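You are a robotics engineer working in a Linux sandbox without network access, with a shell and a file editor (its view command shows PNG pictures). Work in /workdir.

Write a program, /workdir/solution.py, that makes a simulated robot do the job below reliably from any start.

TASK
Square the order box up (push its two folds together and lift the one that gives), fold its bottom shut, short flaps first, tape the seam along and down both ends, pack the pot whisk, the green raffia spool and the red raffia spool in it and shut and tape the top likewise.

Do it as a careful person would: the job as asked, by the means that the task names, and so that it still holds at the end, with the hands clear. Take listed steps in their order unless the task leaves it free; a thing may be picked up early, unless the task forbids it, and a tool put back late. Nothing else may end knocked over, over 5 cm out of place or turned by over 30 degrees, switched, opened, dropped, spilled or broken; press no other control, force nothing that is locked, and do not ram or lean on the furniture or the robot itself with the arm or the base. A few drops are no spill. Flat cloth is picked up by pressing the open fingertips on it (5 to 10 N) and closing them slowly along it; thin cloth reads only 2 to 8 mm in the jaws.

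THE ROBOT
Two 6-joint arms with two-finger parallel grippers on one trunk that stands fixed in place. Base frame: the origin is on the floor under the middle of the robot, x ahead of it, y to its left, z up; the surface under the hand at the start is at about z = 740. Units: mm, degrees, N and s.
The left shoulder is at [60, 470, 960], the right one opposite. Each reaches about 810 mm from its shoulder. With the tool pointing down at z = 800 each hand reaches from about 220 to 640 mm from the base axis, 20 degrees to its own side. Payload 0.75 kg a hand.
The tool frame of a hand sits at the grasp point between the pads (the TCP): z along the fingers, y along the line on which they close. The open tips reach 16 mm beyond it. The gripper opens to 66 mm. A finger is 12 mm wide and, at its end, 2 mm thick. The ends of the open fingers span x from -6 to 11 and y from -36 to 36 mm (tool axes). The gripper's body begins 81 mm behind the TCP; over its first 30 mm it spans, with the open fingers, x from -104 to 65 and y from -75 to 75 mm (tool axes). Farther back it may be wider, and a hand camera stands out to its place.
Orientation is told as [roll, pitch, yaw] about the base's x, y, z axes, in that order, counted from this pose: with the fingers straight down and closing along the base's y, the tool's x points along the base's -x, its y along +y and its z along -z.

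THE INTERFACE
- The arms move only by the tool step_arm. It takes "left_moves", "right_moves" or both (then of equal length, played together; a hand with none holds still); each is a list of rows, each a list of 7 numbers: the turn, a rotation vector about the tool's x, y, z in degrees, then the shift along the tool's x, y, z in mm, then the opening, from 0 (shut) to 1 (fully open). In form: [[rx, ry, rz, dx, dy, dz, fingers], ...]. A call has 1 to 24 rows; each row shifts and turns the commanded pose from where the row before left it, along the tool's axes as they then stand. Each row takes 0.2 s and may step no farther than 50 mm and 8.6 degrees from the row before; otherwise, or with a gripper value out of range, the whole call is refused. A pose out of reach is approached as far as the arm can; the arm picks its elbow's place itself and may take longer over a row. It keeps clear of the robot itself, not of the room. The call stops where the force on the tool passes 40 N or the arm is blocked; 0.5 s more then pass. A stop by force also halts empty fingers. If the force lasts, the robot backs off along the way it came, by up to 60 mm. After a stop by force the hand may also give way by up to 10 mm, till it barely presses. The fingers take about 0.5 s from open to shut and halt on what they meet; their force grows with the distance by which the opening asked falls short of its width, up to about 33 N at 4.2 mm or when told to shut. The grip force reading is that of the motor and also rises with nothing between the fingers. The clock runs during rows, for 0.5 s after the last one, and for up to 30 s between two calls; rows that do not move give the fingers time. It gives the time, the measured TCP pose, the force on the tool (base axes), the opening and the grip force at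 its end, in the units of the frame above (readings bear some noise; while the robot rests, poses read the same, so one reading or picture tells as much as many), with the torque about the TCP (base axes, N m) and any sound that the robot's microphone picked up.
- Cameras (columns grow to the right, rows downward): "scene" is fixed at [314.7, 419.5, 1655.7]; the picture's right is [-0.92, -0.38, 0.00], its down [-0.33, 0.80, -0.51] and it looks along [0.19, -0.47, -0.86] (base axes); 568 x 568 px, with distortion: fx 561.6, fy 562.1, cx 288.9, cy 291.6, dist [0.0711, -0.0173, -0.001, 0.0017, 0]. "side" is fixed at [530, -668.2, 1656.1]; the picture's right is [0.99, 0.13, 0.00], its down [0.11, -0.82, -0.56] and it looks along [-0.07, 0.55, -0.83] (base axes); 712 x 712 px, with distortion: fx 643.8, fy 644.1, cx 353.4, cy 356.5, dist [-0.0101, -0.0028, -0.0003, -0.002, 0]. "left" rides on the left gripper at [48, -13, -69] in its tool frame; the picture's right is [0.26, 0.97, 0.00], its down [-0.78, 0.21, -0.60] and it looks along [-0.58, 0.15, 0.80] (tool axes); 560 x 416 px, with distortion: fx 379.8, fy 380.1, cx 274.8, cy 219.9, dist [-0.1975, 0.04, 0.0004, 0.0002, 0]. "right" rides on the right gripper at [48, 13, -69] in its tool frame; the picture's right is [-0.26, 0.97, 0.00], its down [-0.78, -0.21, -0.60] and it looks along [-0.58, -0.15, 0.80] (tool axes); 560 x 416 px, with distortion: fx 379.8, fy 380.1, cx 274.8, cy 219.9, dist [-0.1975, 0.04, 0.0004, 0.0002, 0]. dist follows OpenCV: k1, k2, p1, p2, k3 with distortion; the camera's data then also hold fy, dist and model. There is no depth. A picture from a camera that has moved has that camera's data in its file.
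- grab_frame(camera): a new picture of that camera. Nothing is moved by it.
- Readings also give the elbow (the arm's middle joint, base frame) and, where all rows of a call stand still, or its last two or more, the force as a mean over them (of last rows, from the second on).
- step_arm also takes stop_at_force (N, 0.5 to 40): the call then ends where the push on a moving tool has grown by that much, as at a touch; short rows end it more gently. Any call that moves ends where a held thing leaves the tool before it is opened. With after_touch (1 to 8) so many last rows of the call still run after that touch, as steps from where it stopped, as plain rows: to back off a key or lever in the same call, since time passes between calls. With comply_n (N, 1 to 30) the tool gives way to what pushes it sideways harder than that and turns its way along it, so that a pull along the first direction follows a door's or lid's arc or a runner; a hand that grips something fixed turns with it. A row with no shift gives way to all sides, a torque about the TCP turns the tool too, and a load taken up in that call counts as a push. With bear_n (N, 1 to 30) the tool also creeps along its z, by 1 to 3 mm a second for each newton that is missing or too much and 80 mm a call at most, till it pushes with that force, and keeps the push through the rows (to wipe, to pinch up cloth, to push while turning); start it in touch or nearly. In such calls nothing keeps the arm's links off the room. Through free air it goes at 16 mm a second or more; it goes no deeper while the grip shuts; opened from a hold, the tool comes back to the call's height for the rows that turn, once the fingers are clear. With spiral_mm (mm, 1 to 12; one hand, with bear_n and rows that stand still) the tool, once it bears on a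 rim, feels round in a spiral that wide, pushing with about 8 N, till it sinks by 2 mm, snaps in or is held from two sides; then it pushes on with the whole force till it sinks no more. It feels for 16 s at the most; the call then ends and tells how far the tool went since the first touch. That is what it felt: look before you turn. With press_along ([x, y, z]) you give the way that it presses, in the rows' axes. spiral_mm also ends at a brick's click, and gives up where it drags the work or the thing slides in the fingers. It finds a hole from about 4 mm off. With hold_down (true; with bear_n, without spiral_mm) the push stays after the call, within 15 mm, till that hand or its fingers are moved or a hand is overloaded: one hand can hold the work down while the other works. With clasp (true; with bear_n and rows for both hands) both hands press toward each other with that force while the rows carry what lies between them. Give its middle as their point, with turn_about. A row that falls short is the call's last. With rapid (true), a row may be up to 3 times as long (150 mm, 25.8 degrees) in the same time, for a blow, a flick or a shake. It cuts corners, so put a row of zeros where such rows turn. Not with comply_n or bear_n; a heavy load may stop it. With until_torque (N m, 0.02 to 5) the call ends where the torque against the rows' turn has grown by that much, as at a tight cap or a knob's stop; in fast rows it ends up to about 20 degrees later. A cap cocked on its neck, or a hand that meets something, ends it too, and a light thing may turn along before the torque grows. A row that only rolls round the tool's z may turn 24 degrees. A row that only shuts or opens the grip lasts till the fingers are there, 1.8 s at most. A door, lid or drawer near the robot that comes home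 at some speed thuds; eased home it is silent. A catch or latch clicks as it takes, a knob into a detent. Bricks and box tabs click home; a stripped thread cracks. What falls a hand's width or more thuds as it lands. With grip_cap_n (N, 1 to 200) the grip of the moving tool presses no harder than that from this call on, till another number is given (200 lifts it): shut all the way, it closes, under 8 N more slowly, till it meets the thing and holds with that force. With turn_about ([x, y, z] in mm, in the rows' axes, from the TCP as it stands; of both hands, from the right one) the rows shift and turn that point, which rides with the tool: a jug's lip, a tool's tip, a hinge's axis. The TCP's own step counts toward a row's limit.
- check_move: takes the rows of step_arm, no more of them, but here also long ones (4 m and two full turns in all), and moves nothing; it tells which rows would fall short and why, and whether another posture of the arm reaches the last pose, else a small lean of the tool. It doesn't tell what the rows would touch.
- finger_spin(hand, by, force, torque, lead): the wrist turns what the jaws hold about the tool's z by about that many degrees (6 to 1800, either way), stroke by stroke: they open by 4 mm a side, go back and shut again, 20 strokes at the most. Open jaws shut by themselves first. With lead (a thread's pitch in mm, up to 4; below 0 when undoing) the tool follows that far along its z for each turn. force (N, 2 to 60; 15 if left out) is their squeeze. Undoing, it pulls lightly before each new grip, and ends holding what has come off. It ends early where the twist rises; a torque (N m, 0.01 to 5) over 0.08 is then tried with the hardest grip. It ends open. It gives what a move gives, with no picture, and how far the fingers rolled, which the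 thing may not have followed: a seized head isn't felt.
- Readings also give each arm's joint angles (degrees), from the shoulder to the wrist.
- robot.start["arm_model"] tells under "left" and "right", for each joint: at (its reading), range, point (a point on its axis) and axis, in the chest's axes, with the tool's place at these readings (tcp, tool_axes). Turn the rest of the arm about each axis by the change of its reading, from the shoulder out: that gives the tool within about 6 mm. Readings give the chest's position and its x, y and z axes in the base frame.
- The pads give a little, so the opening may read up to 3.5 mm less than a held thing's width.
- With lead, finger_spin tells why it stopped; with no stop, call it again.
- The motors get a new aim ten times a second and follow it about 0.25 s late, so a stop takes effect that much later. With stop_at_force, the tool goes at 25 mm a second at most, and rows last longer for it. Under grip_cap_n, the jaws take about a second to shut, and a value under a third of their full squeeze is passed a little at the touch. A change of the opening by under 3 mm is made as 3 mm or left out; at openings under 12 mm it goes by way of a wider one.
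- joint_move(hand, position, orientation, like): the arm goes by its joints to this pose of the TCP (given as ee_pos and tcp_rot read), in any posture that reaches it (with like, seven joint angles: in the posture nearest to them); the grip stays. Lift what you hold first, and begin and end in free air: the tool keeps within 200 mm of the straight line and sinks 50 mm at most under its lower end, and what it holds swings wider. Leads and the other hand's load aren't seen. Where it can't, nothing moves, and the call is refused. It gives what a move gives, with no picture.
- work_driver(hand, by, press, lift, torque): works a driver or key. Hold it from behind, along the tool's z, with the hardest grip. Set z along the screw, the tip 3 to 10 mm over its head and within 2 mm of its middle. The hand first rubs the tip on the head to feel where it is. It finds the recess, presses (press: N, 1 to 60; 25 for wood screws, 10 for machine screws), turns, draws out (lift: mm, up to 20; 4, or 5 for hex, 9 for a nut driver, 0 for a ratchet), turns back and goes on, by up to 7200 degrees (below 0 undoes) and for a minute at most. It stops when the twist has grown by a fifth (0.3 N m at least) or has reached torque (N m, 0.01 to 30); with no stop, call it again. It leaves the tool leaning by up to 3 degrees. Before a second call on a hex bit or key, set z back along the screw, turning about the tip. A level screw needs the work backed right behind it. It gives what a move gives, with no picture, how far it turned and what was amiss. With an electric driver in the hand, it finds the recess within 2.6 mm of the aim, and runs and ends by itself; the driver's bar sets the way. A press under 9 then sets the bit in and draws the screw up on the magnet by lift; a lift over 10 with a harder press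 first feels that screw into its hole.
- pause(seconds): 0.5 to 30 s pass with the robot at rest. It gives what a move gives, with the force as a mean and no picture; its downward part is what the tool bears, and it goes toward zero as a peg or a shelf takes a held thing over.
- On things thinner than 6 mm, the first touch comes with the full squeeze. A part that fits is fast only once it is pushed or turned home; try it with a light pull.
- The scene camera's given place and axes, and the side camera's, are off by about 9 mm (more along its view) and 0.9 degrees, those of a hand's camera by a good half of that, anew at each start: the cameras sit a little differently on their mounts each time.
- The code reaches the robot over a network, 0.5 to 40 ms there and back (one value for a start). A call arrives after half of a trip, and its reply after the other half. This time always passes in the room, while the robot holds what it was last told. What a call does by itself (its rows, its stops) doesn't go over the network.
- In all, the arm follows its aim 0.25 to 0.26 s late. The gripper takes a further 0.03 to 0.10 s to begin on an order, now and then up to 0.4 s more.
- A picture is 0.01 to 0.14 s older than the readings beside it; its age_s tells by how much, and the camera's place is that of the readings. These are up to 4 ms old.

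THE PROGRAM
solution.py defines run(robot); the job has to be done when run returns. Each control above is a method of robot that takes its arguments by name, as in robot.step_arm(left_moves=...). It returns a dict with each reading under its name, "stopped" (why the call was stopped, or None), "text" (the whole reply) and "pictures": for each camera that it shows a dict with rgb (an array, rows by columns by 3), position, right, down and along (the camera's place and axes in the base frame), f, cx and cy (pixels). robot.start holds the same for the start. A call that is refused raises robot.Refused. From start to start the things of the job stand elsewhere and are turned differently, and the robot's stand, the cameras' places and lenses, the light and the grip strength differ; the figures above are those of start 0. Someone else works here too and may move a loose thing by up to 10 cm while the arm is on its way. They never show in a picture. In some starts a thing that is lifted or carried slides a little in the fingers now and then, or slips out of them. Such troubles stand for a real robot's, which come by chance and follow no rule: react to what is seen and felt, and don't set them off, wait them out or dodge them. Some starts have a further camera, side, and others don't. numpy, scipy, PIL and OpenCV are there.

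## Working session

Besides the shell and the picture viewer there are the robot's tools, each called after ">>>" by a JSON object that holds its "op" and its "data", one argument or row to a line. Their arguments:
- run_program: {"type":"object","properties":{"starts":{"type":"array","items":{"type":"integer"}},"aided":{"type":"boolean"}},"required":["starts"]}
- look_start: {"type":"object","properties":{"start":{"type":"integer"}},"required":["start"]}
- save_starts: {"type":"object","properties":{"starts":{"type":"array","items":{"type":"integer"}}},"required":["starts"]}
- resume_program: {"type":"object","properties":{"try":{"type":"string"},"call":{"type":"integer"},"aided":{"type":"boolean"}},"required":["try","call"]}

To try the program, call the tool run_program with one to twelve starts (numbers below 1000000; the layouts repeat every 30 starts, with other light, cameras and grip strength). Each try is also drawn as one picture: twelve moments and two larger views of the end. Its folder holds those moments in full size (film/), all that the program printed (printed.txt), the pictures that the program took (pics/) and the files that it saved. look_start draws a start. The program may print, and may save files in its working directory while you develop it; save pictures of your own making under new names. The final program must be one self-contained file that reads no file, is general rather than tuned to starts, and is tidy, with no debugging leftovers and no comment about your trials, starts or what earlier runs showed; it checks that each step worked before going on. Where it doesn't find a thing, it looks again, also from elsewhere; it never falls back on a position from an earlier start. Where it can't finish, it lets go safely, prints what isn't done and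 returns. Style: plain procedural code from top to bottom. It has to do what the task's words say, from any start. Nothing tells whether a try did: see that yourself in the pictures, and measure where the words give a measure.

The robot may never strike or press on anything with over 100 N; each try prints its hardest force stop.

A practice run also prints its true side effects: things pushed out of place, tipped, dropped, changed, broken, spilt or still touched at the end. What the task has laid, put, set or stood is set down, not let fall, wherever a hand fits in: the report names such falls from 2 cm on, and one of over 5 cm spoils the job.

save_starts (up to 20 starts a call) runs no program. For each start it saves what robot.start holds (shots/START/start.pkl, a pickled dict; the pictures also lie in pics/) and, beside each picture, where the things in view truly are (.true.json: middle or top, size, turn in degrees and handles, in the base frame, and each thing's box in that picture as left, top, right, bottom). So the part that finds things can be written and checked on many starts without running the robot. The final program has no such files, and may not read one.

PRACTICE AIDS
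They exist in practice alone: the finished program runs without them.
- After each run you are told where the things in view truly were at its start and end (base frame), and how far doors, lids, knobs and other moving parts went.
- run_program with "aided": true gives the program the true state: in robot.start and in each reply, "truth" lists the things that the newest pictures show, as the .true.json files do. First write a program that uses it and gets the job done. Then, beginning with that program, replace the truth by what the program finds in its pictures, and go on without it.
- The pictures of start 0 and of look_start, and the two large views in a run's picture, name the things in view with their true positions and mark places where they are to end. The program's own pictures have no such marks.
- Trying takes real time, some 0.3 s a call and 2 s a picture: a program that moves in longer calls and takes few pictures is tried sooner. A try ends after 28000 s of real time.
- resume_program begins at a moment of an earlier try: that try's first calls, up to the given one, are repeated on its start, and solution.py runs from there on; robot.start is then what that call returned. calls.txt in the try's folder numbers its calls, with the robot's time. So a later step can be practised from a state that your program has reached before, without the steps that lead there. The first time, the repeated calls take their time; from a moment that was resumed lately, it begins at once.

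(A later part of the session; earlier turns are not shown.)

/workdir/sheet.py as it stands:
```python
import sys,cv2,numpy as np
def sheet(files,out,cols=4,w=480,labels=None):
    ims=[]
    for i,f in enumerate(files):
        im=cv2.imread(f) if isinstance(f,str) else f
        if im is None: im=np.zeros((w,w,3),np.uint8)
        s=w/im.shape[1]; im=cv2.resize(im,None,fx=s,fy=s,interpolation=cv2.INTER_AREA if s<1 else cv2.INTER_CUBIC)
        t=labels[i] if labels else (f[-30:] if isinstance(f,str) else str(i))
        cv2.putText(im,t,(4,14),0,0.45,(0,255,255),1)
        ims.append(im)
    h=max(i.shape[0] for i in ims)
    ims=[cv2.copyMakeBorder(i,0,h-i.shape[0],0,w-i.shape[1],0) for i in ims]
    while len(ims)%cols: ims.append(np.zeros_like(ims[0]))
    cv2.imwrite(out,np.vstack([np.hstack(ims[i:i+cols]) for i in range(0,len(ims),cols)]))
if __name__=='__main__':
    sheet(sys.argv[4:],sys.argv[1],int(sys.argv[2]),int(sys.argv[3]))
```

View /workdir/v/a.png

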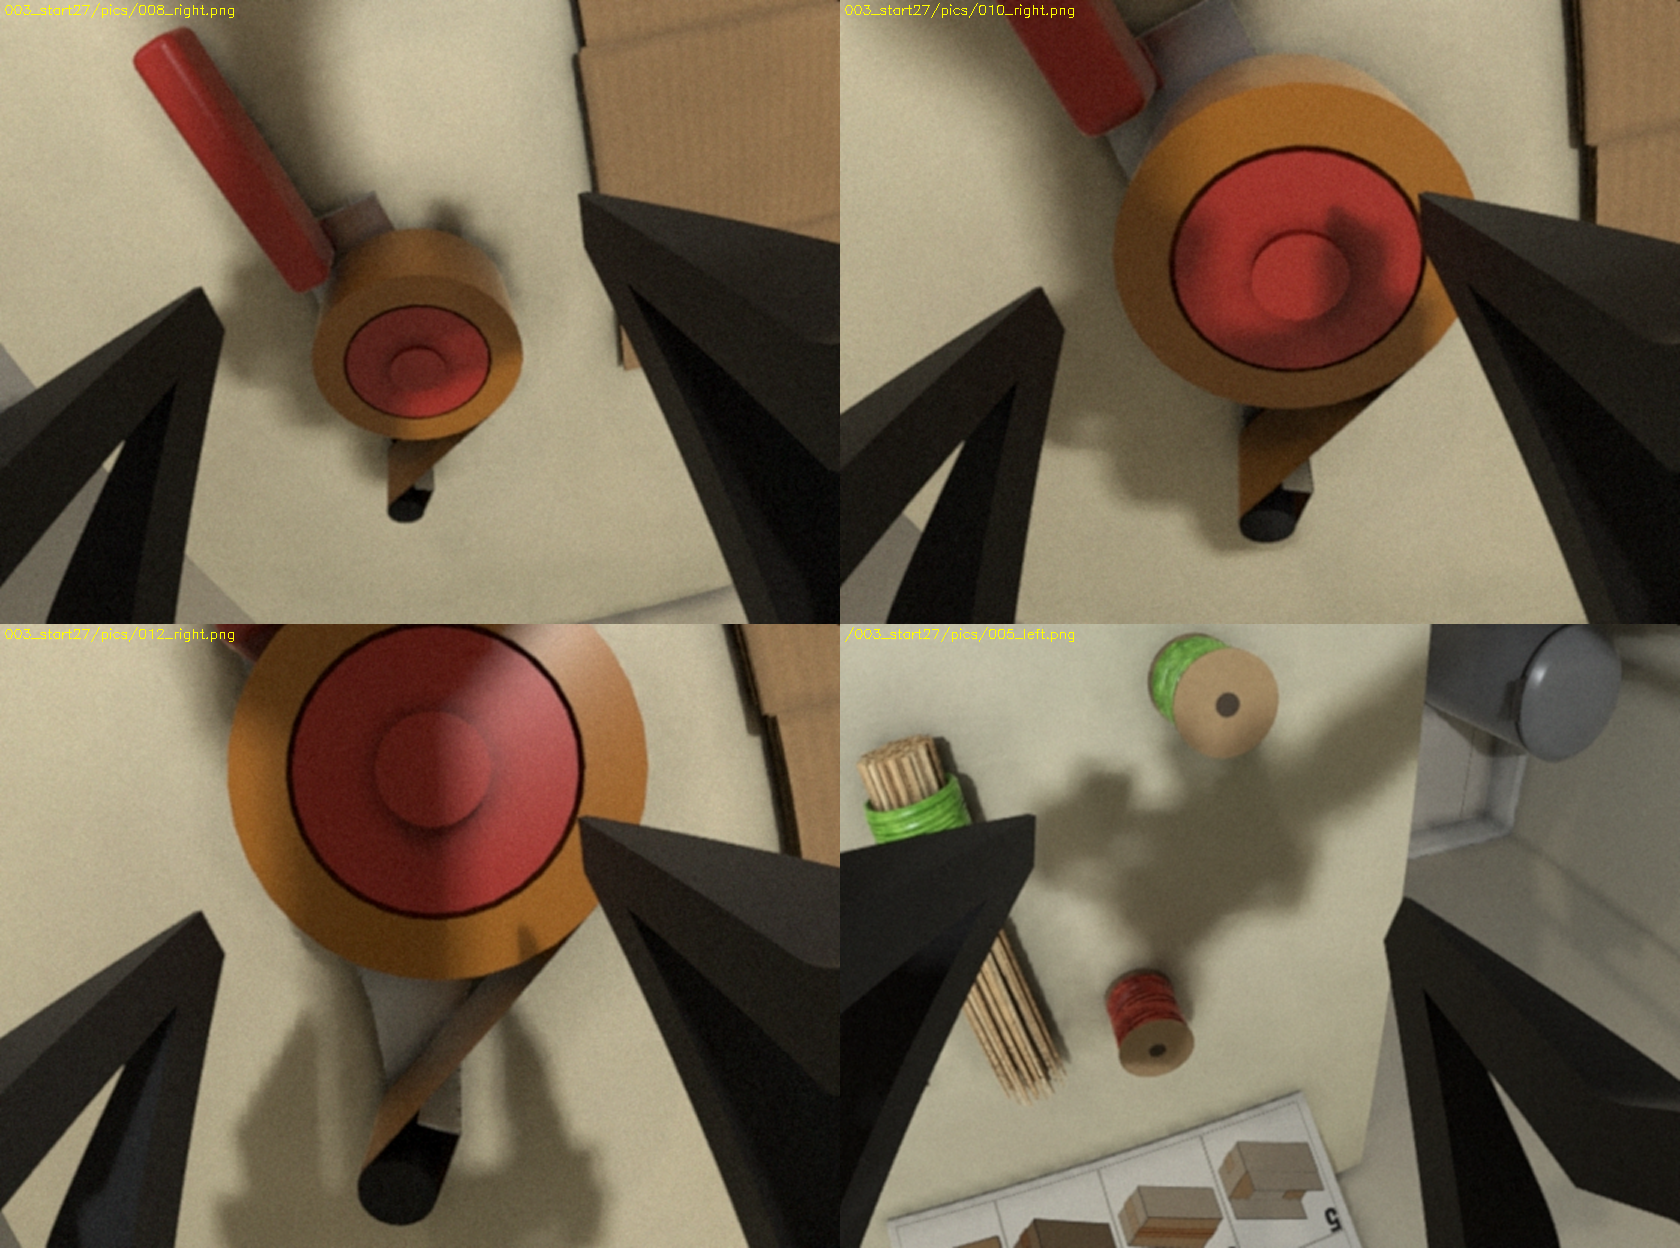

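View /workdir/v/b.png

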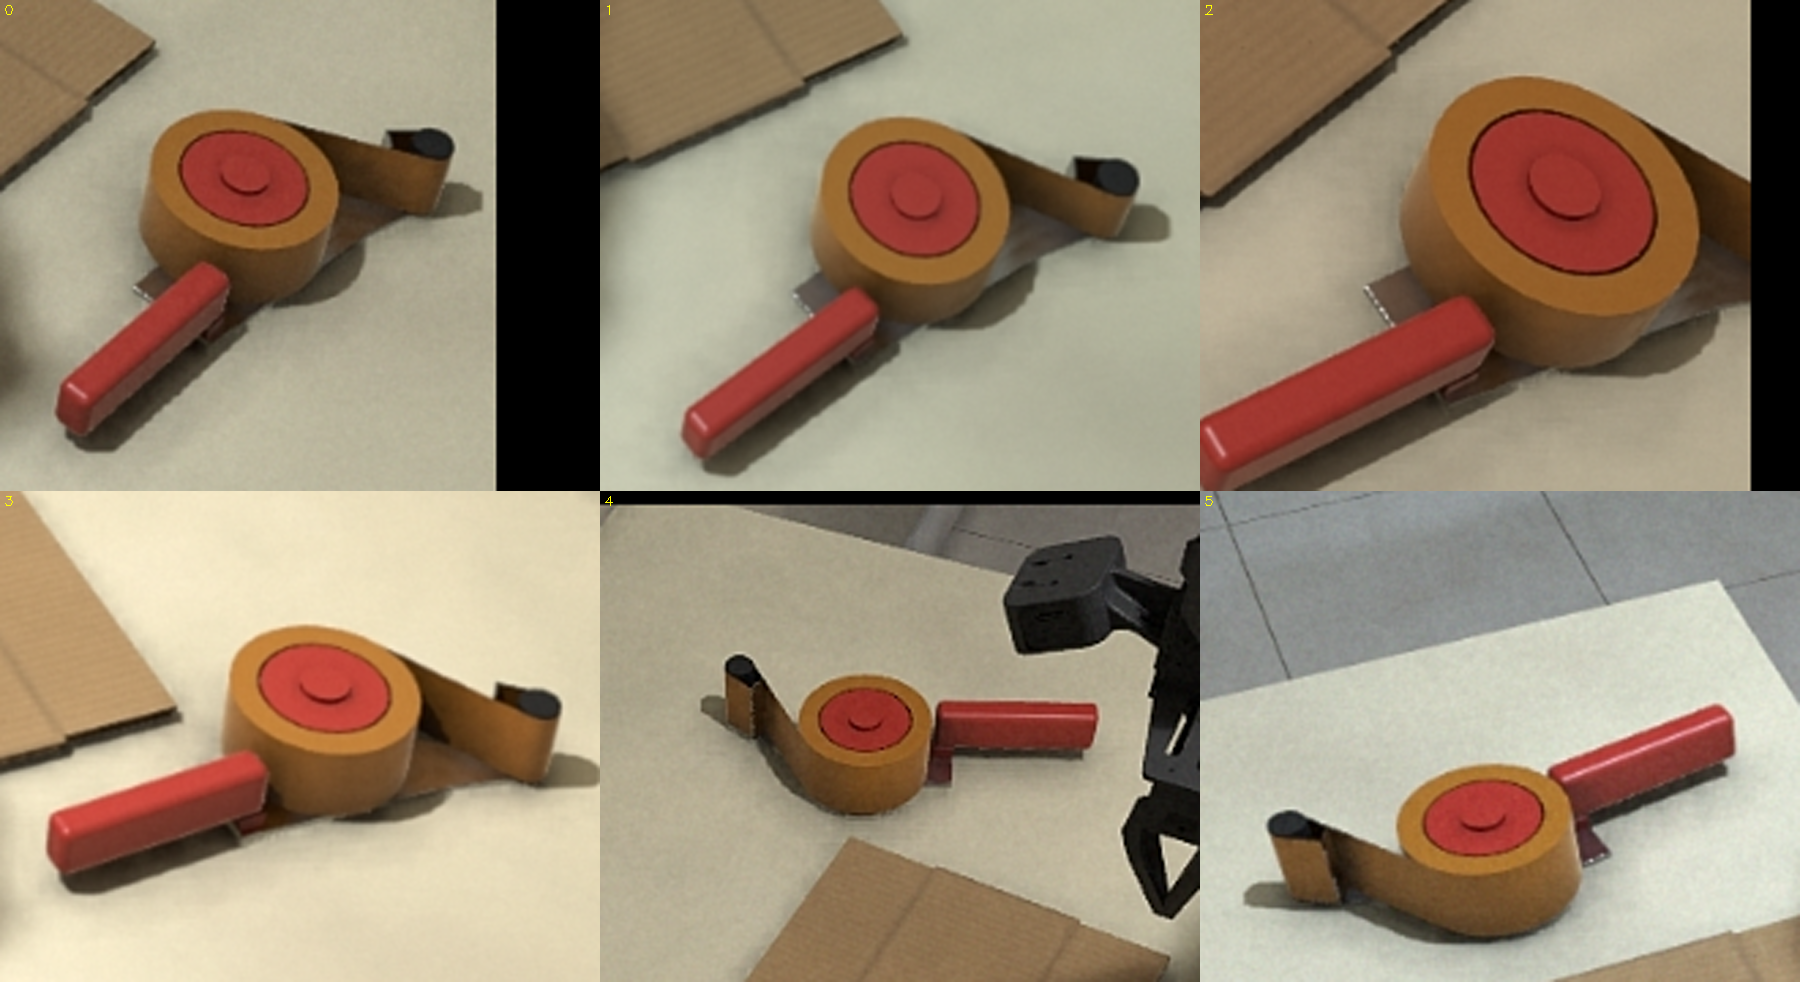

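```bash
cd /workdir; cat > lib0.py <<'E'
import numpy as np, cv2, pickle, os, time
from scipy.spatial.transform import Rotation as Rot
from scipy.optimize import least_squares
np.set_printoptions(precision=1, suppress=True, linewidth=200)
HANDS=('left','right')
DOWN=np.diag([-1.,1,-1])
EX,EY,EZ=np.eye(3)
SH={'left':np.array([60.,470,960]),'right':np.array([60.,-470,960])}
def vec(*a): return np.array(a,float)
def unit(v): v=np.asarray(v,float); return v/np.linalg.norm(v)
def turn(axis,deg): return Rot.from_rotvec(unit(axis)*deg,degrees=True).as_matrix()
def rot(rpy): return Rot.from_euler('xyz',rpy,degrees=True).as_matrix()@DOWN
def rpy(R): return Rot.from_matrix(R@DOWN).as_euler('xyz',degrees=True)
def rotvec(R): return Rot.from_matrix(R).as_rotvec(degrees=True)
def aimx(z,x):
    z=unit(z); x=unit(np.asarray(x,float)-z*(np.asarray(x,float)@z)); return np.c_[x,np.cross(z,x),z]
def aimy(z,y):
    z=unit(z); y=unit(np.asarray(y,float)-z*(np.asarray(y,float)@z)); return np.c_[np.cross(y,z),y,z]
def fk(h,q):
    s=1 if h=='right' else -1
    R=turn(EZ,s*q[0])@turn(EY,q[1]); e=SH[h]+R@vec(60,0,300)
    R=R@turn(EY,q[3]); w=e+R@vec(0,0,300)
    R=R@turn(EZ,s*q[4])@turn(EY,q[5])@turn(EZ,s*q[6])
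    return w+R[:,2]*199.7,R,e,w
def ik(h,p,R,near=None):
    s=1 if h=='right' else -1
    w=p-R[:,2]*199.7-SH[h]; q1=np.degrees(np.arctan2(w[1],w[0])); r=np.hypot(w[0],w[1]); d=np.hypot(r,w[2]); a=np.hypot(60,300)
    if d>a+300-0.5: return None
    el=np.degrees(np.arctan2(r,w[2])); ua=el-np.degrees(np.arccos((a*a+d*d-9e4)/(2*a*d))); fa=el+np.degrees(np.arccos((9e4+d*d-a*a)/(600*d)))
    q2=ua-11.31; q4=fa-q2
    M=(turn(EZ,q1)@turn(EY,fa)).T@R
    b=np.degrees(np.arccos(np.clip(M[2,2],-1,1))); a5=np.degrees(np.arctan2(M[1,2],M[0,2])); a7=np.degrees(np.arctan2(M[2,1],-M[2,0]))
    wr=lambda x:(x+180)%360-180
    c=[vec(s*q1,q2,0,q4,s*a5,b,s*a7),vec(s*q1,q2,0,q4,s*wr(a5+180),-b,s*wr(a7+180))]
    if near is None: return c
    return min(c,key=lambda q:np.abs(q-near)[4:].sum())
def project(cam,P):
    P=np.asarray(P,float); d=P-cam['position']; z=d@cam['along']; x=d@cam['right']/z; y=d@cam['down']/z
    k1,k2,p1,p2,k3=cam['dist']; r=x*x+y*y; g=1+r*(k1+r*(k2+r*k3))
    return np.stack([cam['f']*(x*g+2*p1*x*y+p2*(r+2*x*x))+cam['cx'],cam['fy']*(y*g+p1*(r+2*y*y)+2*p2*x*y)+cam['cy']],-1)
def rays(cam,uv):
    K=np.array([[cam['f'],0,cam['cx']],[0,cam['fy'],cam['cy']],[0,0,1]])
    n=cv2.undistortPointsIter(np.asarray(uv,float).reshape(-1,1,2),K,np.asarray(cam['dist'],float),None,None,(3,30,1e-6)).reshape(-1,2)
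    return n[:,:1]*cam['right']+n[:,1:]*cam['down']+cam['along']
def onplane(cam,uv,z):
    d=rays(cam,uv); return cam['position']+d*((z-cam['position'][2])/d[:,2])[:,None]
def loadcam(f):
    import json
    c={k:(np.array(v) if isinstance(v,list) else v) for k,v in json.load(open(f[:-4]+'.json')).items()}
    c['rgb']=cv2.imread(f)[...,::-1].copy(); return c
def warp(cam,o,u,v,nu,nv):
    a,b=np.meshgrid(np.arange(nu),np.arange(nv)); m=project(cam,o+a[...,None]*u+b[...,None]*v).astype(np.float32)
    return cv2.remap(cam['rgb'],m[...,0],m[...,1],cv2.INTER_CUBIC)
E
python3 - <<'E'
from lib0 import *
import json
from sheet import sheet
for s in (0,5):
    d=pickle.load(open(f'shots/{s}/start.pkl','rb'))
    for h in HANDS:
        q=np.array(d[h+'_joint angles']); p,R,e,w=fk(h,q); print(p,d[h+'_ee_pos'],rpy(R),d[h+'_tcp_rot'],ik(h,p,R,q),q)
for h,q,p,r in [('left',[63.0, 43.3, 0.0, 26.8, -13.5, 125.2, 38.8],[310.7, 62.7, 1051.5],[19.1, 3.2, -17.3]),('right',[-12.6, 66.7, 0.0, 19.8, -4.6, 116.4, -13.8],[565.0, -597.6, 858.5],[0.9, 23.3, 0.1])]:
    P,R,_,_=fk(h,q); print(P,p,rpy(R),r)
ims=[]
for s,c in[(3,'side'),(9,'side'),(14,'side'),(14,'scene'),(28,'side'),(16,'side')]:
    T={t['name']:t for f in ('scene','side','left','right') for t in json.load(open(f'shots/{s}/pics/000_{f}.true.json'))['things']}['leaflet']
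    cam=loadcam(f'shots/{s}/pics/000_{c}.png'); Rz=turn(EZ,T['yaw']); u=Rz[:,0]; v=unit(-Rz[:,1]*193-EZ*265)
    ims.append(warp(cam,np.array(T['centre'])-u*230-v*185,u*.7,v*.7,660,530)[...,::-1].copy())
sheet(ims,'v/a.png',3,660)
E
```

```text
[343.   79.  998.6] [343.0, 79.5, 998.6] [ 0.7  0.5 -0.3] [0.8, 0.5, -0.3] [54.1 26.1  0.  64.8 -0.  90.  53.8] [54.1 26.1  0.  64.8  0.  90.  53.8]
[ 346.9 -232.7 1060.6] [346.7, -233.0, 1060.2] [-0.5  0.6  0.1] [-0.5, 0.6, 0.0] [39.6  2.9  0.  86.4  0.  91.5 39.5] [39.6  2.9  0.  86.4  0.  91.5 39.5]
[ 345.9   70.7 1033. ] [345.7, 70.7, 1032.8] [ 0.8  0.6 -0.2] [0.8, 0.5, -0.2] [54.4 28.8  0.  53.8 -0.  98.4 54.2] [54.4 28.8  0.  53.8  0.  98.4 54.2]
[ 392.8 -292.7  985.9] [392.6, -292.7, 985.8] [-0.5  0.7  0.2] [-0.5, 0.7, 0.2] [28.1  5.4  0.  97.6 -0.1 77.9 27.9] [28.1  5.4  0.  97.6 -0.1 77.9 27.9]
[ 310.6   62.  1050.9] [310.7, 62.7, 1051.5] [ 19.1   3.2 -17.3] [19.1, 3.2, -17.3]
[ 565.3 -597.6  858.5] [565.0, -597.6, 858.5] [ 0.9 23.3  0.2] [0.9, 23.3, 0.1]
```

View /workdir/v/a.png

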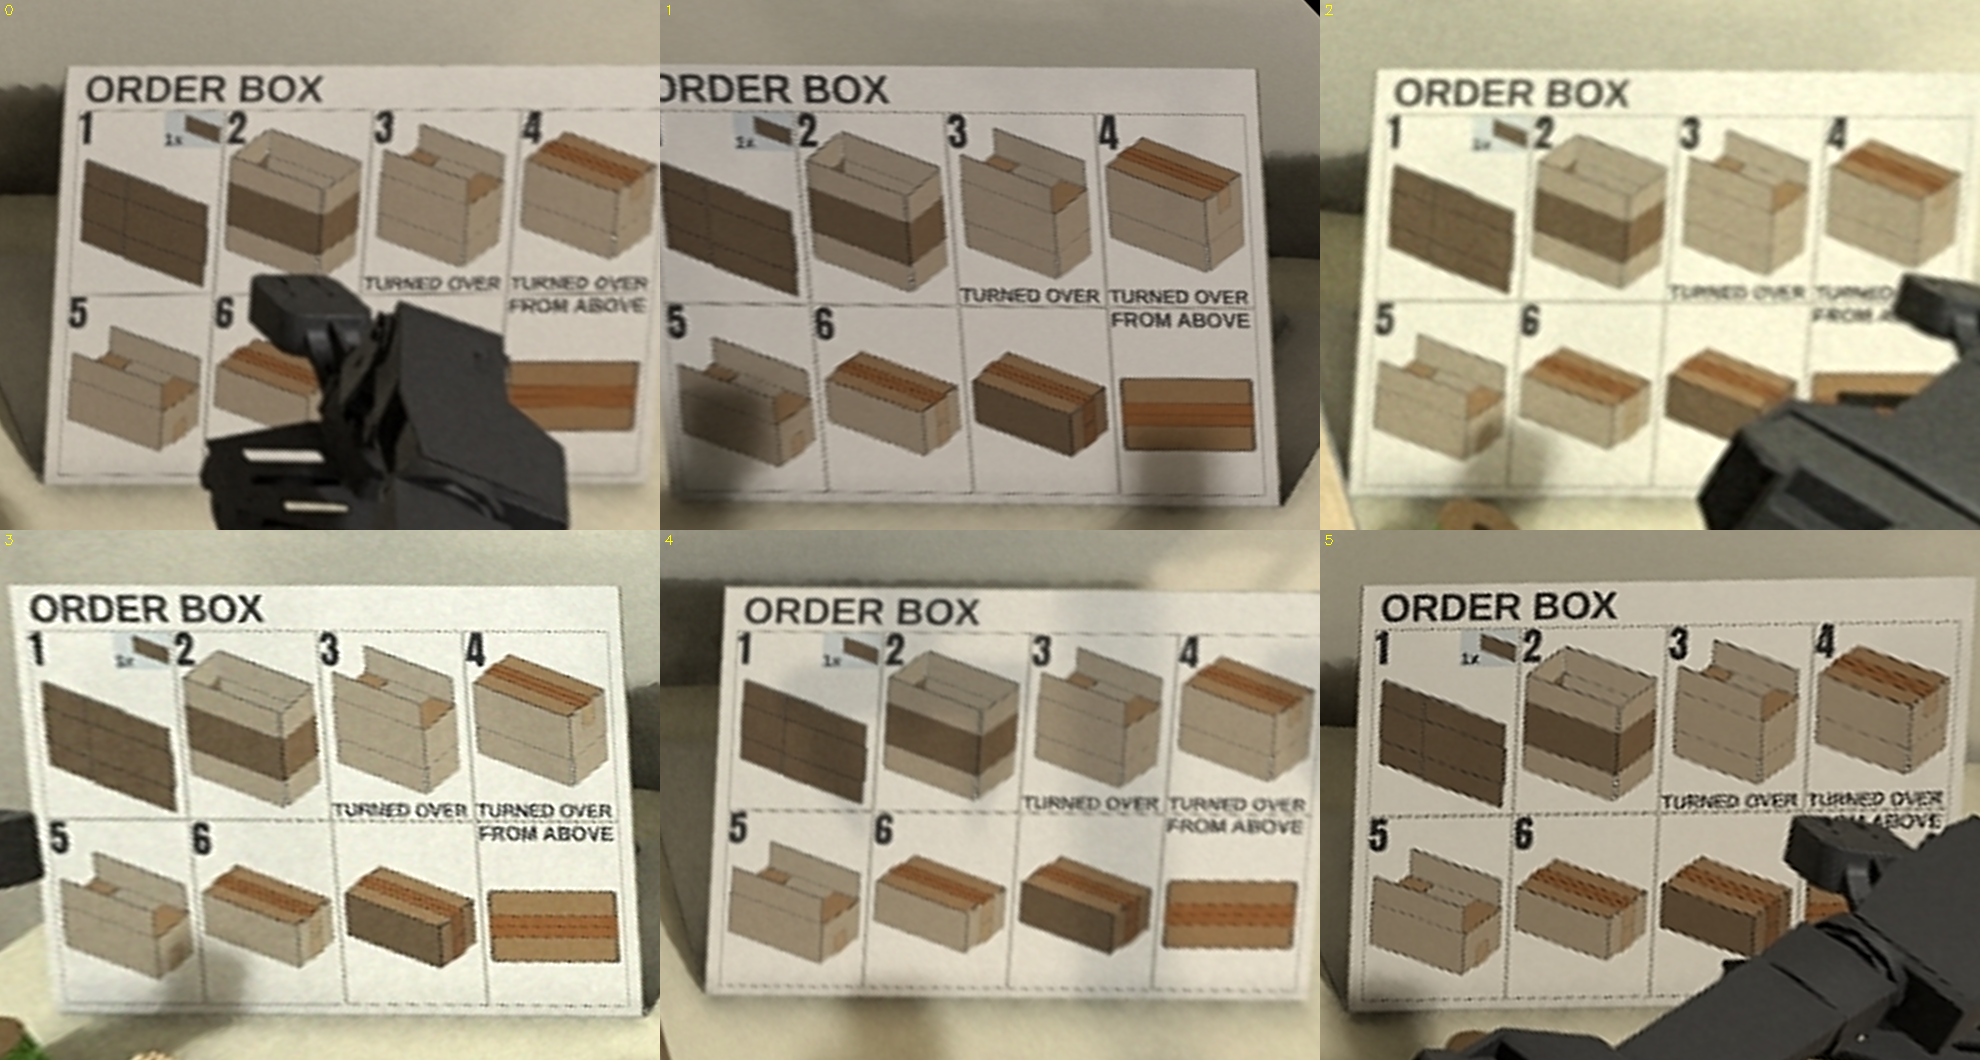

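```bash
cd /workdir; cat > lib1.py <<'E'
G={}
def pose(h): r=G['read']; return np.array(r[h+'_ee_pos']),rot(r[h+'_tcp_rot'])
def force(h): return np.array(G['read'][h+'_force'])
def joints(h): return np.array(G['read'][h+'_joint angles'])
def width(h): return G['read'][h+'_grip_width']
def begin(robot):
    G.update(robot=robot,read=robot.start,n=0,truth={})
    G['cmd']={h:pose(h) for h in HANDS}; G['grip']={h:1.0 for h in HANDS}
    note(robot.start)
    if robot.start['time_s']>0:
        import glob
        for f in sorted(glob.glob('/workdir/runs/*/state/%.1f.pkl'%robot.start['time_s']))[::-1]:
            s=pickle.load(open(f,'rb'))
            if s['key']==robot.start['right_ee_pos']+robot.start['left_ee_pos']:
                G.update(s['G']); print('resumed',f); break
        else: print('NO STATE')
    os.makedirs('state',exist_ok=True)
def note(r):
    for t in r.get('truth') or []: G['truth'][t['name'].replace('order box ','')]=t
def keep():
    r=G['read']
    pickle.dump({'key':r['right_ee_pos']+r['left_ee_pos'],'G':{k:v for k,v in G.items() if k not in('robot','read')}},open('state/%.1f.pkl'%r['time_s'],'wb'))
def call(name,**kw):
    r=getattr(G['robot'],name)(**kw); G['n']+=1; note(r)
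    if 'time_s' in r: G['read']=r
    return r
def snap(*cams):
    out=[call('grab_frame',camera=c)['pictures'][c] for c in cams]
    return out[0] if len(out)==1 else out
def between(a,b,step=30,deg=7,n=None):
    rv=rotvec(a[1].T@b[1])
    n=n or int(max(np.linalg.norm(b[0]-a[0])/step,np.linalg.norm(rv)/deg)+0.999) or 1
    return [(a[0]+(b[0]-a[0])*i/n,a[1]@Rot.from_rotvec(rv*i/n,degrees=True).as_matrix()) for i in range(1,n+1)]
def play(paths,**opt):
    n=max(len(p) for p in paths.values())
    for i in range(0,n,24):
        kw={}; end={}
        for h,path in paths.items():
            p,R=G['cmd'][h]; g=G['grip'][h]; rows=[]
            for k in range(i,min(n,i+24)):
                w=path[min(k,len(path)-1)]; g=w[2] if len(w)>2 else g
                rows.append([float(v) for v in (*rotvec(R.T@w[1]),*(R.T@(w[0]-p)),g)]); p,R=w[0],w[1]
            kw[h+'_moves']=rows; end[h]=(p,R); G['grip'][h]=g
        r=call('step_arm',**kw,**opt); G['cmd'].update(end)
        odd=[l for l in r['text'].split('\n') if not any(l.startswith(k) for k in('time_s','left_','right_','chest')) and 'joints allow' not in l]
        if odd: print('   #%d'%G['n'],' | '.join(odd)[:400])
        if r['stopped']:
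            for h in paths: G['cmd'][h]=pose(h)
            keep(); return False
        keep()
    return True
def go(h,p=None,R=None,step=30,deg=7,**opt):
    a=G['cmd'][h]
    return play({h:between(a,(a[0] if p is None else np.asarray(p,float),a[1] if R is None else R),step,deg)},**opt)
def both(l,r,step=30,deg=7,**opt):
    T={'left':l,'right':r}
    n=max(len(between(G['cmd'][h],T[h],step,deg)) for h in HANDS)
    return play({h:between(G['cmd'][h],T[h],n=n) for h in HANDS},**opt)
def grip(h,g,**opt): return play({h:[(*G['cmd'][h],g)]},**opt)
def say(tag,*hs):
    for h in hs:
        p,R=pose(h); c=G['cmd'][h]
        print('#%d %s %s p'%(G['n'],tag,h[0]),p,'c-p',c[0]-p,'dR',rotvec(c[1]@R.T),'F',force(h),'w %.1f'%width(h),'q',np.round(joints(h)[[0,1,3,4,5,6]]).astype(int))
def box(tag=''):
    T=G['truth']; b=T['order box']
    f=lambda n:'%d'%T[n]['now'] if n in T else '?'
    print('#%d %s BOX'%(G['n'],tag),b['centre'],'yaw',b['yaw'],'tilt',b['tilt'],'walls L,R,B',*[f(n+' wall') for n in('left','right','back')],
      '| bot l,r,f,b',*[f(n+' bottom flap') for n in('left','right','front','back')],'| top',*[f(n+' top flap') for n in('left','right','front','back')])
E
cat > mk <<'E'
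#!/bin/bash
cd /workdir; cat lib0.py lib1.py "$@" > solution.py; python3 -m py_compile solution.py
E
chmod +x mk
cat > e1.py <<'E'
def run(robot):
    begin(robot); h='right'
    go(h,[350,-520,800],DOWN); grip(h,0); say('a',h)
    for i in range(3): go(h); say('still',h)
    for d in ([0,0,-10],[0,0,10],[10,0,0],[-10,0,0],[0,10,0],[0,-10,0]):
        go(h,G['cmd'][h][0]+d); say(str(d),h)
    go(h,[330,-530,770])
    for i in range(10):
        ok=go(h,G['cmd'][h][0]-EZ*4); say('dn',h)
        if not ok: break
    go(h); say('still',h)
    go(h,G['cmd'][h][0]+EZ*30); say('up',h)
    go(h,G['cmd'][h][0]-EZ*60,stop_at_force=8); say('touch',h);print(G['read']['text'])
    go(h); say('still',h)
    go(h,G['cmd'][h][0]+EZ*30); say('up',h)
    h='left'
    go(h,[480,130,880],aimy([1,-1,-1.5],[1,1,0])); say('a',h)
    go(h,[470,-35,850],aimy([1,-1,-1.5],[1,1,0])); say('a',h); grip(h,0)
    go(h,[470,-30,770])
    for i in range(12):
        ok=go(h,G['cmd'][h][0]-EZ*4); say('dn',h)
        if not ok: break
    snap('left','scene','side')
    go(h,[470,-30,850])
E
./mk e1.py
```

```text
(no output)
```

>>> {"op": "run_program", "data": {
  "starts": [27],
  "aided": true
}}

```text
start 27: the program ran to its end; ended at 39 s after 43 calls; force stops 1, the hardest at 42 N; side effects: none; picture: runs/004_start27/film.png
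truly, at the start (base frame, mm): order box middle [475.0, -185.0, 742.0], turned -90.0 degrees; pot whisk middle [493.0, 30.0, 764.0], turned -90.0 degrees; order box inside top [420.0, -185.0, 818.0], turned -90.0 degrees; green raffia spool middle [375.0, 186.0, 768.0], turned -164.0 degrees; red raffia spool middle [587.0, 119.0, 768.0], turned -177.0 degrees; order box back wall middle [475.0, -335.0, 751.0], turned to 178.0 degrees (shut 90.0, open 0.0); order box back bottom flap middle [376.0, -335.0, 751.0], turned to 0.0 degrees (shut 90.0, open 0.0); order box front bottom flap middle [376.0, -185.0, 742.0], turned to 0.0 degrees (shut 90.0, open 0.0); order box back top flap middle [574.0, -335.0, 751.0], turned to 0.0 degrees (shut 90.0, open 0.0); order box left wall middle [475.0, -122.0, 748.0], turned to 2.0 degrees (shut 90.0, open 0.0); order box front top flap middle [574.0, -185.0, 742.0], turned to 0.0 degrees (shut 90.0, open 0.0); order box left bottom flap middle [380.0, -122.0, 748.0], turned to 0.0 degrees (shut 90.0, open 0.0); order box left top flap middle [570.0, -122.0, 748.0], turned to 0.0 degrees (shut 90.0, open 0.0); red tape gun middle [499.0, -601.0, 769.0], turned 10.0 degrees
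truly, at the end (base frame, mm): order box middle [471.0, -177.0, 742.0], turned -89.0 degrees; pot whisk middle [495.0, 28.0, 764.0], turned -101.0 degrees; order box inside top [417.0, -178.0, 818.0], turned -89.0 degrees; green raffia spool middle [375.0, 186.0, 768.0], turned -164.0 degrees; red raffia spool middle [587.0, 119.0, 768.0], turned -177.0 degrees; order box left wall middle [470.0, -115.0, 748.0], turned to 2.0 degrees (shut 90.0, open 0.0); order box right bottom flap middle [381.0, -392.0, 744.0], turned to -0.0 degrees (shut 90.0, open 0.0); order box left bottom flap middle [375.0, -117.0, 748.0], turned to 0.0 degrees (shut 90.0, open 0.0); order box left top flap middle [565.0, -113.0, 748.0], turned to 0.0 degrees (shut 90.0, open 0.0); order box front bottom flap middle [373.0, -179.0, 742.0], turned to 0.1 degrees (shut 90.0, open 0.0); order box front top flap middle [570.0, -175.0, 742.0], turned to 0.1 degrees (shut 90.0, open 0.0); red tape gun middle [499.0, -601.0, 769.0], turned 10.0 degrees; order box back bottom flap middle [376.0, -329.0, 751.0], turned to 0.0 degrees (shut 90.0, open 0.0); order box back wall middle [475.0, -327.0, 751.0], turned to 178.0 degrees (shut 90.0, open 0.0); order box back top flap middle [573.0, -325.0, 751.0], turned to 0.0 degrees (shut 90.0, open 0.0); leaflet middle [864.0, 40.0, 873.0], turned -90.0 degrees
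truly, parts that move: order box back wall turns from 90 (shut) to 0 (open) degrees: 178 at the start, 178 to 178 on the way, 178 at the end; order box back bottom flap turns from 90 (shut) to 0 (open) degrees: 0 at the start, 0 to 0 on the way, 0 at the end; order box front bottom flap turns from 90 (shut) to 0 (open) degrees: 0 at the start, 0 to 0.1 on the way, 0.1 at the end; order box back top flap turns from 90 (shut) to 0 (open) degrees: 0 at the start, 0 to 0 on the way, 0 at the end; order box left wall turns from 90 (shut) to 0 (open) degrees: 2 at the start, 2 to 2 on the way, 2 at the end; order box front top flap turns from 90 (shut) to 0 (open) degrees: 0 at the start, 0 to 0.1 on the way, 0.1 at the end; order box left bottom flap turns from 90 (shut) to 0 (open) degrees: 0 at the start, 0 to 0 on the way, 0 at the end; order box left top flap turns from 90 (shut) to 0 (open) degrees: 0 at the start, 0 to 0 on the way, 0 at the end
: 1, the hardest at 42 N
#24 a l p [479.2 127.4 886.9] c-p [ 0.8  2.6 -6.9] dR [0.6 0.1 0.3] F [ 0.4 -0.1  4.3] w 66.0 q [ 37  22 106  35  10 -40]
   #25 stops so far: 1, the hardest at 42 N
#25 a l p [467.4 -35.  852.3] c-p [ 2.6  0.  -2.3] dR [ 0.1 -0.3  0.1] F [-7.4 11.   2.8] w 66.0 q [ 53  43  75 -15  20  20]
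   #26 stops so far: 1, the hardest at 42 N
   #27 stops so far: 1, the hardest at 42 N
   #28 stops so far: 1, the hardest at 42 N
#28 dn l p [469.5 -32.8 776.5] c-p [  0.5   2.8 -10.5] dR [ 0.8  0.  -0.1] F [-5.6  8.2 10. ] w 0.0 q [ 52  51  76 -27  10  33]
   #29 stops so far: 1, the hardest at 42 N
#29 dn l p [469.7 -35.6 776.9] c-p [  0.3   5.6 -14.9] dR [ 1.3  0.2 -0.2] F [-5.1  6.6 12.7] w 0.0 q [ 52  52  75 -28  10  34]
   #30 stops so far: 1, the hardest at 42 N
#30 dn l p [469.9 -39.3 777.5] c-p [  0.1   9.3 -19.5] dR [ 2.   0.4 -0.2] F [-4.7  5.7 15.1] w 0.0 q [ 53  52  75 -29  10  35]
   #31 stops so far: 1, the hardest at 42 N
#31 dn l p [470.  -42.3 777.8] c-p [  0.   12.3 -23.8] dR [ 2.7  0.6 -0.2] F [-4.   2.6 16.7] w 0.0 q [ 53  52  74 -30   9  36]
   #32 stops so far: 1, the hardest at 42 N
#32 dn l p [470.  -44.7 777.9] c-p [  0.   14.7 -27.9] dR [ 3.1  0.7 -0.2] F [-2.7  2.  16.5] w 0.0 q [ 53  52  74 -31   9  38]
   #33 stops so far: 1, the hardest at 42 N
#33 dn l p [470.2 -46.5 778. ] c-p [ -0.2  16.5 -32. ] dR [ 3.6  0.8 -0.4] F [-2.8  1.1 19.2] w 0.0 q [ 53  53  74 -33   8  40]
   #34 stops so far: 1, the hardest at 42 N
#34 dn l p [470.5 -48.6 777.8] c-p [ -0.5  18.6 -35.8] dR [ 4.1  0.9 -0.3] F [-2.6  0.7 20.6] w 0.0 q [ 53  53  74 -34   8  41]
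   #35 stops so far: 1, the hardest at 42 N
#35 dn l p [470.6 -50.6 777.7] c-p [ -0.6  20.6 -39.7] dR [ 4.7  1.1 -0.4] F [-2.6 -1.6 20.8] w 0.0 q [ 53  53  73 -35   8  42]
   #36 stops so far: 1, the hardest at 42 N
#36 dn l p [468.8 -48.5 765.3] c-p [  1.2  18.5 -31.3] dR [3.  1.6 1. ] F [-3.5 -0.5 15.8] w 0.0 q [ 53  54  73 -38   7  43]
   #37 stops so far: 1, the hardest at 42 N
#37 dn l p [469.  -48.6 765.2] c-p [  1.   18.6 -35.2] dR [3.  1.8 1. ] F [-8.   9.4 24.5] w 0.0 q [ 53  54  73 -38   7  43]
   #38 stops so far: 1, the hardest at 42 N
#38 dn l p [481.  -42.9 765. ] c-p [-11.   12.9 -39. ] dR [3.4 2.1 0.1] F [-3.6  5.7 21.9] w 0.0 q [ 52  55  73 -40   7  45]
   #39 stops so far: 1, the hardest at 42 N
#39 dn l p [482.3 -45.1 764.9] c-p [-12.3  15.1 -42.9] dR [3.6 2.5 0.3] F [-4.2  7.1 24. ] w 0.0 q [ 52  55  72 -40   7  45]
   #43 stops so far: 1, the hardest at 42 N
```

```bash
cd /workdir; head -60 runs/004_start27/printed.txt | grep -v -E "^(left_|chest|   #.*stops so far: 1, the hardest at 42 N$)" | head -42; ls runs/004_start27/pics; python3 sheet.py v/a.png 3 640 runs/004_start27/pics/04*.png
```

```text
#2 a r p [ 353.6 -517.4  801.8] c-p [-3.6 -2.6 -1.8] dR [-0.7  0.7 -0.2] F [-0.3  0.1  2.5] w 0.0 q [-10  11 132   1  36 -11]
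#3 still r p [ 353.5 -517.4  801.7] c-p [-3.5 -2.6 -1.7] dR [-0.7  0.7 -0.2] F [0.8 0.8 3.1] w 0.0 q [-10  11 132   1  36 -11]
#4 still r p [ 353.4 -517.3  801.7] c-p [-3.4 -2.7 -1.7] dR [-0.7  0.7 -0.1] F [0.2 1.2 2.5] w 0.0 q [-10  11 132   1  36 -11]
#5 still r p [ 353.3 -517.3  801.6] c-p [-3.3 -2.7 -1.6] dR [-0.7  0.7 -0.1] F [-0.5  0.5  3.4] w 0.0 q [-10  11 132   1  36 -11]
#6 [0, 0, -10] r p [ 353.8 -517.8  792.4] c-p [-3.8 -2.2 -2.4] dR [-0.6  0.7  0.1] F [ 0.9 -1.6  4.5] w 0.0 q [-10  13 132   1  34 -11]
#7 [0, 0, 10] r p [ 350.9 -517.5  795.6] c-p [-0.9 -2.5  4.4] dR [-0.6 -0.  -0. ] F [ 6.8 -1.5 -7.5] w 0.0 q [-10  12 132   1  35 -11]
#8 [10, 0, 0] r p [ 359.8 -518.4  800.2] c-p [ 0.2 -1.6 -0.2] dR [-0.6  0.4  0.1] F [-7.7  1.3  1.7] w 0.0 q [-10  12 131   1  36 -10]
#9 [-10, 0, 0] r p [ 351.2 -517.   796. ] c-p [-1.2 -3.   4. ] dR [-0.7 -0.4  0. ] F [ 8.5 -1.3 -4.6] w 0.0 q [-10  12 132   1  36 -10]
#10 [0, 10, 0] r p [ 349.8 -509.4  796.4] c-p [ 0.2 -0.6  3.6] dR [-0.7 -0.4  0. ] F [ 8.6 -1.2 -5.4] w 0.0 q [ -8  12 133   1  36  -9]
#11 [0, -10, 0] r p [ 348.7 -516.3  796.5] c-p [ 1.3 -3.7  3.5] dR [-0.7 -0.4  0. ] F [ 4.3 -0.7 -5.7] w 0.0 q [-10  12 133   1  36 -10]
#13 dn r p [ 334.  -527.5  769.5] c-p [-4.  -2.5 -3.5] dR [-0.4  0.7 -0.2] F [1.9 0.  4.8] w 0.0 q [-12  15 137   1  28 -14]
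#14 dn r p [ 333.8 -527.3  765. ] c-p [-3.8 -2.7 -3. ] dR [-0.4  0.6 -0.2] F [ 1.2 -1.2  5. ] w 0.0 q [-12  16 137   1  27 -14]
#15 dn r p [ 334.1 -527.4  761.4] c-p [-4.1 -2.6 -3.4] dR [-0.4  0.7 -0.1] F [ 1.1 -0.1  5.2] w 0.0 q [-12  17 137   1  26 -14]
#16 dn r p [ 333.5 -527.4  756.3] c-p [-3.5 -2.6 -2.3] dR [-0.4  0.6 -0.1] F [ 1.4 -1.   3.9] w 0.0 q [-12  18 137   1  25 -14]
#17 dn r p [ 333.7 -527.7  755.6] c-p [-3.7 -2.3 -5.6] dR [-0.4  0.7 -0.1] F [-4.7  0.  22.8] w 0.0 q [-12  18 137   1  25 -14]
   #18 stops so far: 1, the hardest at 42 N | stopped in row 1 (right hand): the force on the tool passed its limit at 42 N (the readings are from after the stop); the commanded pose is now the measured one
#18 dn r p [ 333.7 -527.5  755.6] c-p [0. 0. 0.] dR [0. 0. 0.] F [-4.8  1.1 19.3] w 0.0 q [-12  18 137   2  24 -14]
#19 still r p [ 333.6 -527.3  755.9] c-p [ 0.1 -0.2 -0.3] dR [ 0.1 -0.2 -0.2] F [-4.4  1.3  2.3] w 0.0 q [-12  18 137   1  25 -14]
#20 up r p [ 330.  -526.2  780.7] c-p [ 3.7 -1.3  4.9] dR [-0.1 -1.1 -0.6] F [-0.2  0.6 -7.5] w 0.0 q [-12  13 137   1  31 -14]
   #21 stops so far: 1, the hardest at 42 N | stopped in row 2 (right hand): the force on the tool changed by as much as was asked; the commanded pose now lies on the row's line, as far along as the tool got
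#21 touch r p [ 334.6 -528.1  755.8] c-p [0. 0. 0.] dR [0. 0. 0.] F [-2.4  0.6  2.7] w 0.0 q [-12  18 137   1  24 -13]
time_s: 20.5
right_ee_pos: [334.6, -528.1, 755.8]
right_tcp_rot: [0.3, -1.0, 0.0]
right_force: [-2.4, 0.6, 2.7]
right_moment: [-0.14, -0.27, 0.08]
right_grip_width: 0.0
right_gripper_force: 0.1
right_joint angles: [-12.3, 18.0, 0.0, 136.7, 1.1, 24.5, -13.3]
right_elbow: [206.0, -502.1, 1227.0]
right joints allow a turn about the tool's z of: [190.0, -160.0]
stops so far: 1, the hardest at 42 N
stopped in row 2 (right hand): the force on the tool changed by as much as was asked; the commanded pose now lies on the row's line, as far along as the tool got
#22 still r p [ 334.6 -528.   755.9] c-p [ 0.  -0.1 -0.1] dR [0. 0. 0.] F [2.  0.5 2. ] w 0.0 q [-12  18 137   1  24 -13]
#23 up r p [ 331.9 -527.2  782. ] c-p [ 2.7 -0.9  3.8] dR [-0.2 -0.6  0.2] F [ 4.1 -1.4 -7. ] w 0.0 q [-12  13 137   1  30 -13]
#24 a l p [479.2 127.4 886.9] c-p [ 0.8  2.6 -6.9] dR [0.6 0.1 0.3] F [ 0.4 -0.1  4.3] w 66.0 q [ 37  22 106  35  10 -40]
#25 a l p [467.4 -35.  852.3] c-p [ 2.6  0.  -2.3] dR [ 0.1 -0.3  0.1] F [-7.4 11.   2.8] w 66.0 q [ 53  43  75 -15  20  20]
#28 dn l p [469.5 -32.8 776.5] c-p [  0.5   2.8 -10.5] dR [ 0.8  0.  -0.1] F [-5.6  8.2 10. ] w 0.0 q [ 52  51  76 -27  10  33]
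#29 dn l p [469.7 -35.6 776.9] c-p [  0.3   5.6 -14.9] dR [ 1.3  0.2 -0.2] F [-5.1  6.6 12.7] w 0.0 q [ 52  52  75 -28  10  34]
000_left.json
000_left.png
000_right.json
000_right.png
000_scene.json
000_scene.png
000_side.json
000_side.png
046_left.json
046_left.png
047_scene.json
047_scene.png
048_side.json
048_side.png
```

View /workdir/v/a.png

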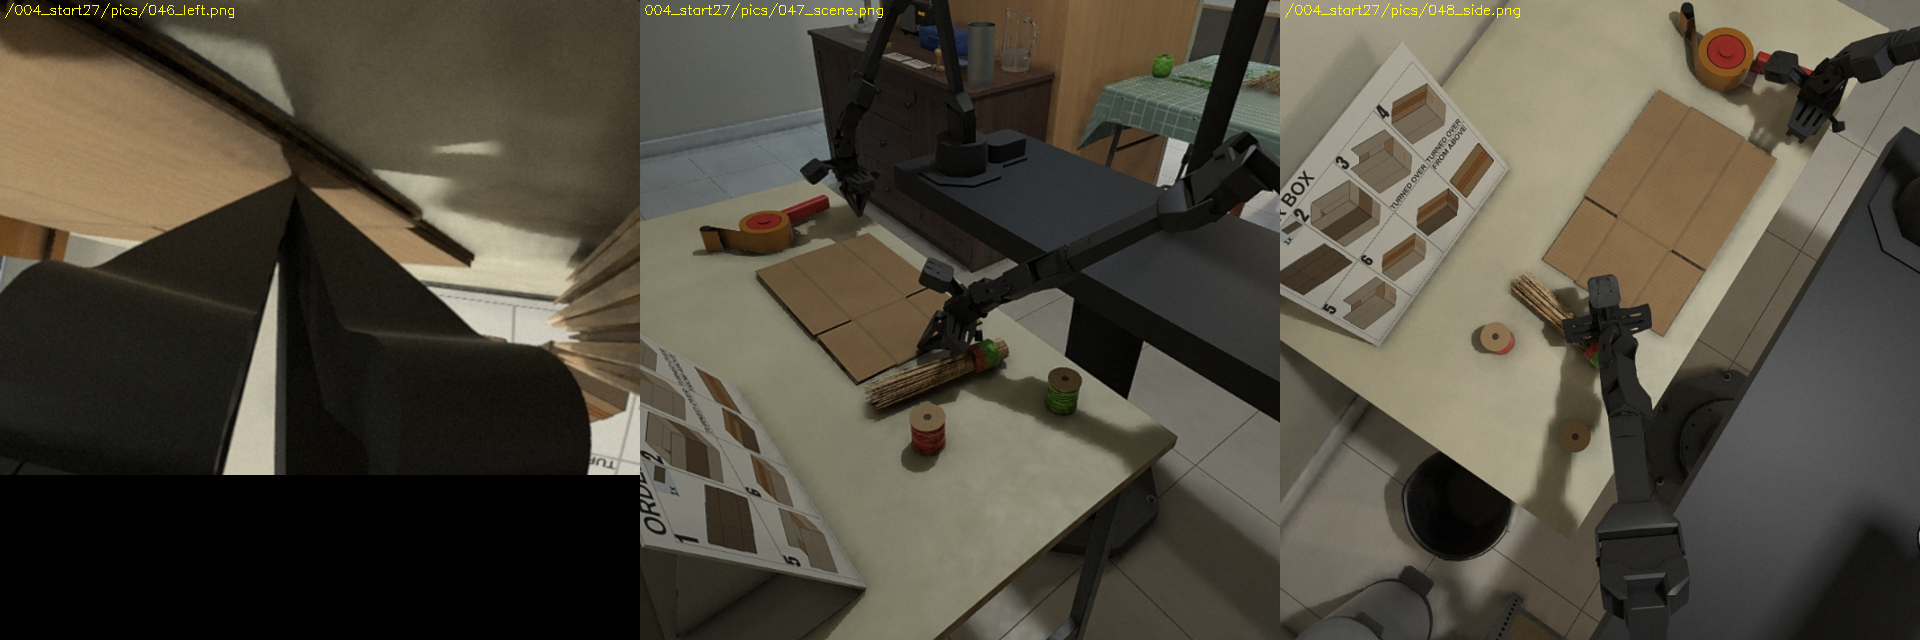

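```bash
cd /workdir; python3 - <<'E'
from lib0 import *
from sheet import sheet
ims=[];lab=[]
for s in [0,1,2,3,5,9,16,19,24,26,27,28]:
    A=[warp(loadcam(f'shots/{s}/pics/000_{c}.png'),vec(1000,600,740),-EY*2.5,-EX*2.5,580,360).astype(float) for c in('scene','side')]
    im=np.maximum(*A).astype(np.uint8)[...,::-1].copy()
    for x in range(200,1000,100): cv2.line(im,(0,int((1000-x)/2.5)),(580,int((1000-x)/2.5)),(255,0,0) if x!=400 else (0,0,255),1)
    for y in range(-800,600,200): cv2.line(im,(int((600-y)/2.5),0),(int((600-y)/2.5),360),(255,0,0) if y else (0,0,255),1)
    ims.append(im);lab.append(str(s))
sheet(ims,'v/a.png',3,580,lab)
E
cat >> lib1.py <<'E'
E
sed -i "s/and 'joints allow' not in l\]/and 'joints allow' not in l and 'stops so far' not in l]/; s/\[:400\]/[:170]/" lib1.py
cat > e1.py <<'E'
def run(robot):
    begin(robot)
    b=G['truth']['order box']; c=np.array(b['centre']); u=turn(EZ,b['yaw'])[:,0]; v=np.cross(EZ,u); c[2]=740
    lf=c-u*137.5; hinge=c+u*137.5; rf=c+u*287
    RL=aimy(u*0.45-EZ+v*0.2,v); RR=aimy(-u*0.5-EZ,-v)
    tip=lambda p,R:(p-R[:,2]*16,R)
    print(ik('left',*tip(lf,RL)),ik('right',*tip(rf,RR)))
    play({h:[(*G['cmd'][h],0)] for h in HANDS})
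    both(tip(lf-u*12+EZ*80,RL),tip(rf+u*15+EZ*80,RR)); say('a',*HANDS)
    both(tip(lf-u*12+EZ*15,RL),tip(rf+u*15+EZ*15,RR)); say('a',*HANDS)
    for h in HANDS:
        go(h,G['cmd'][h][0]-EZ*25,stop_at_force=8); say('touch',h)
    snap('left','right'); box()
    go('left',G['cmd']['left'][0]+u*10)
    go('right',G['cmd']['right'][0]-u*22);say('push',*HANDS); snap('right'); box()
    for a in (5,10,20,30,45,60,75,90,105,120):
        p=hinge+(u*np.cos(np.radians(a))+EZ*np.sin(np.radians(a)))*(149-10)+EZ*2
        go('right',*tip(p,RR),step=8); say('arc%d'%a,*HANDS); snap('side'); box()
    go('right',G['cmd']['right'][0]+u*100,step=8);snap('side'); box()
    call('pause',seconds=5);snap('side'); box()
E
./mk e1.py
```

```text
(no output)
```

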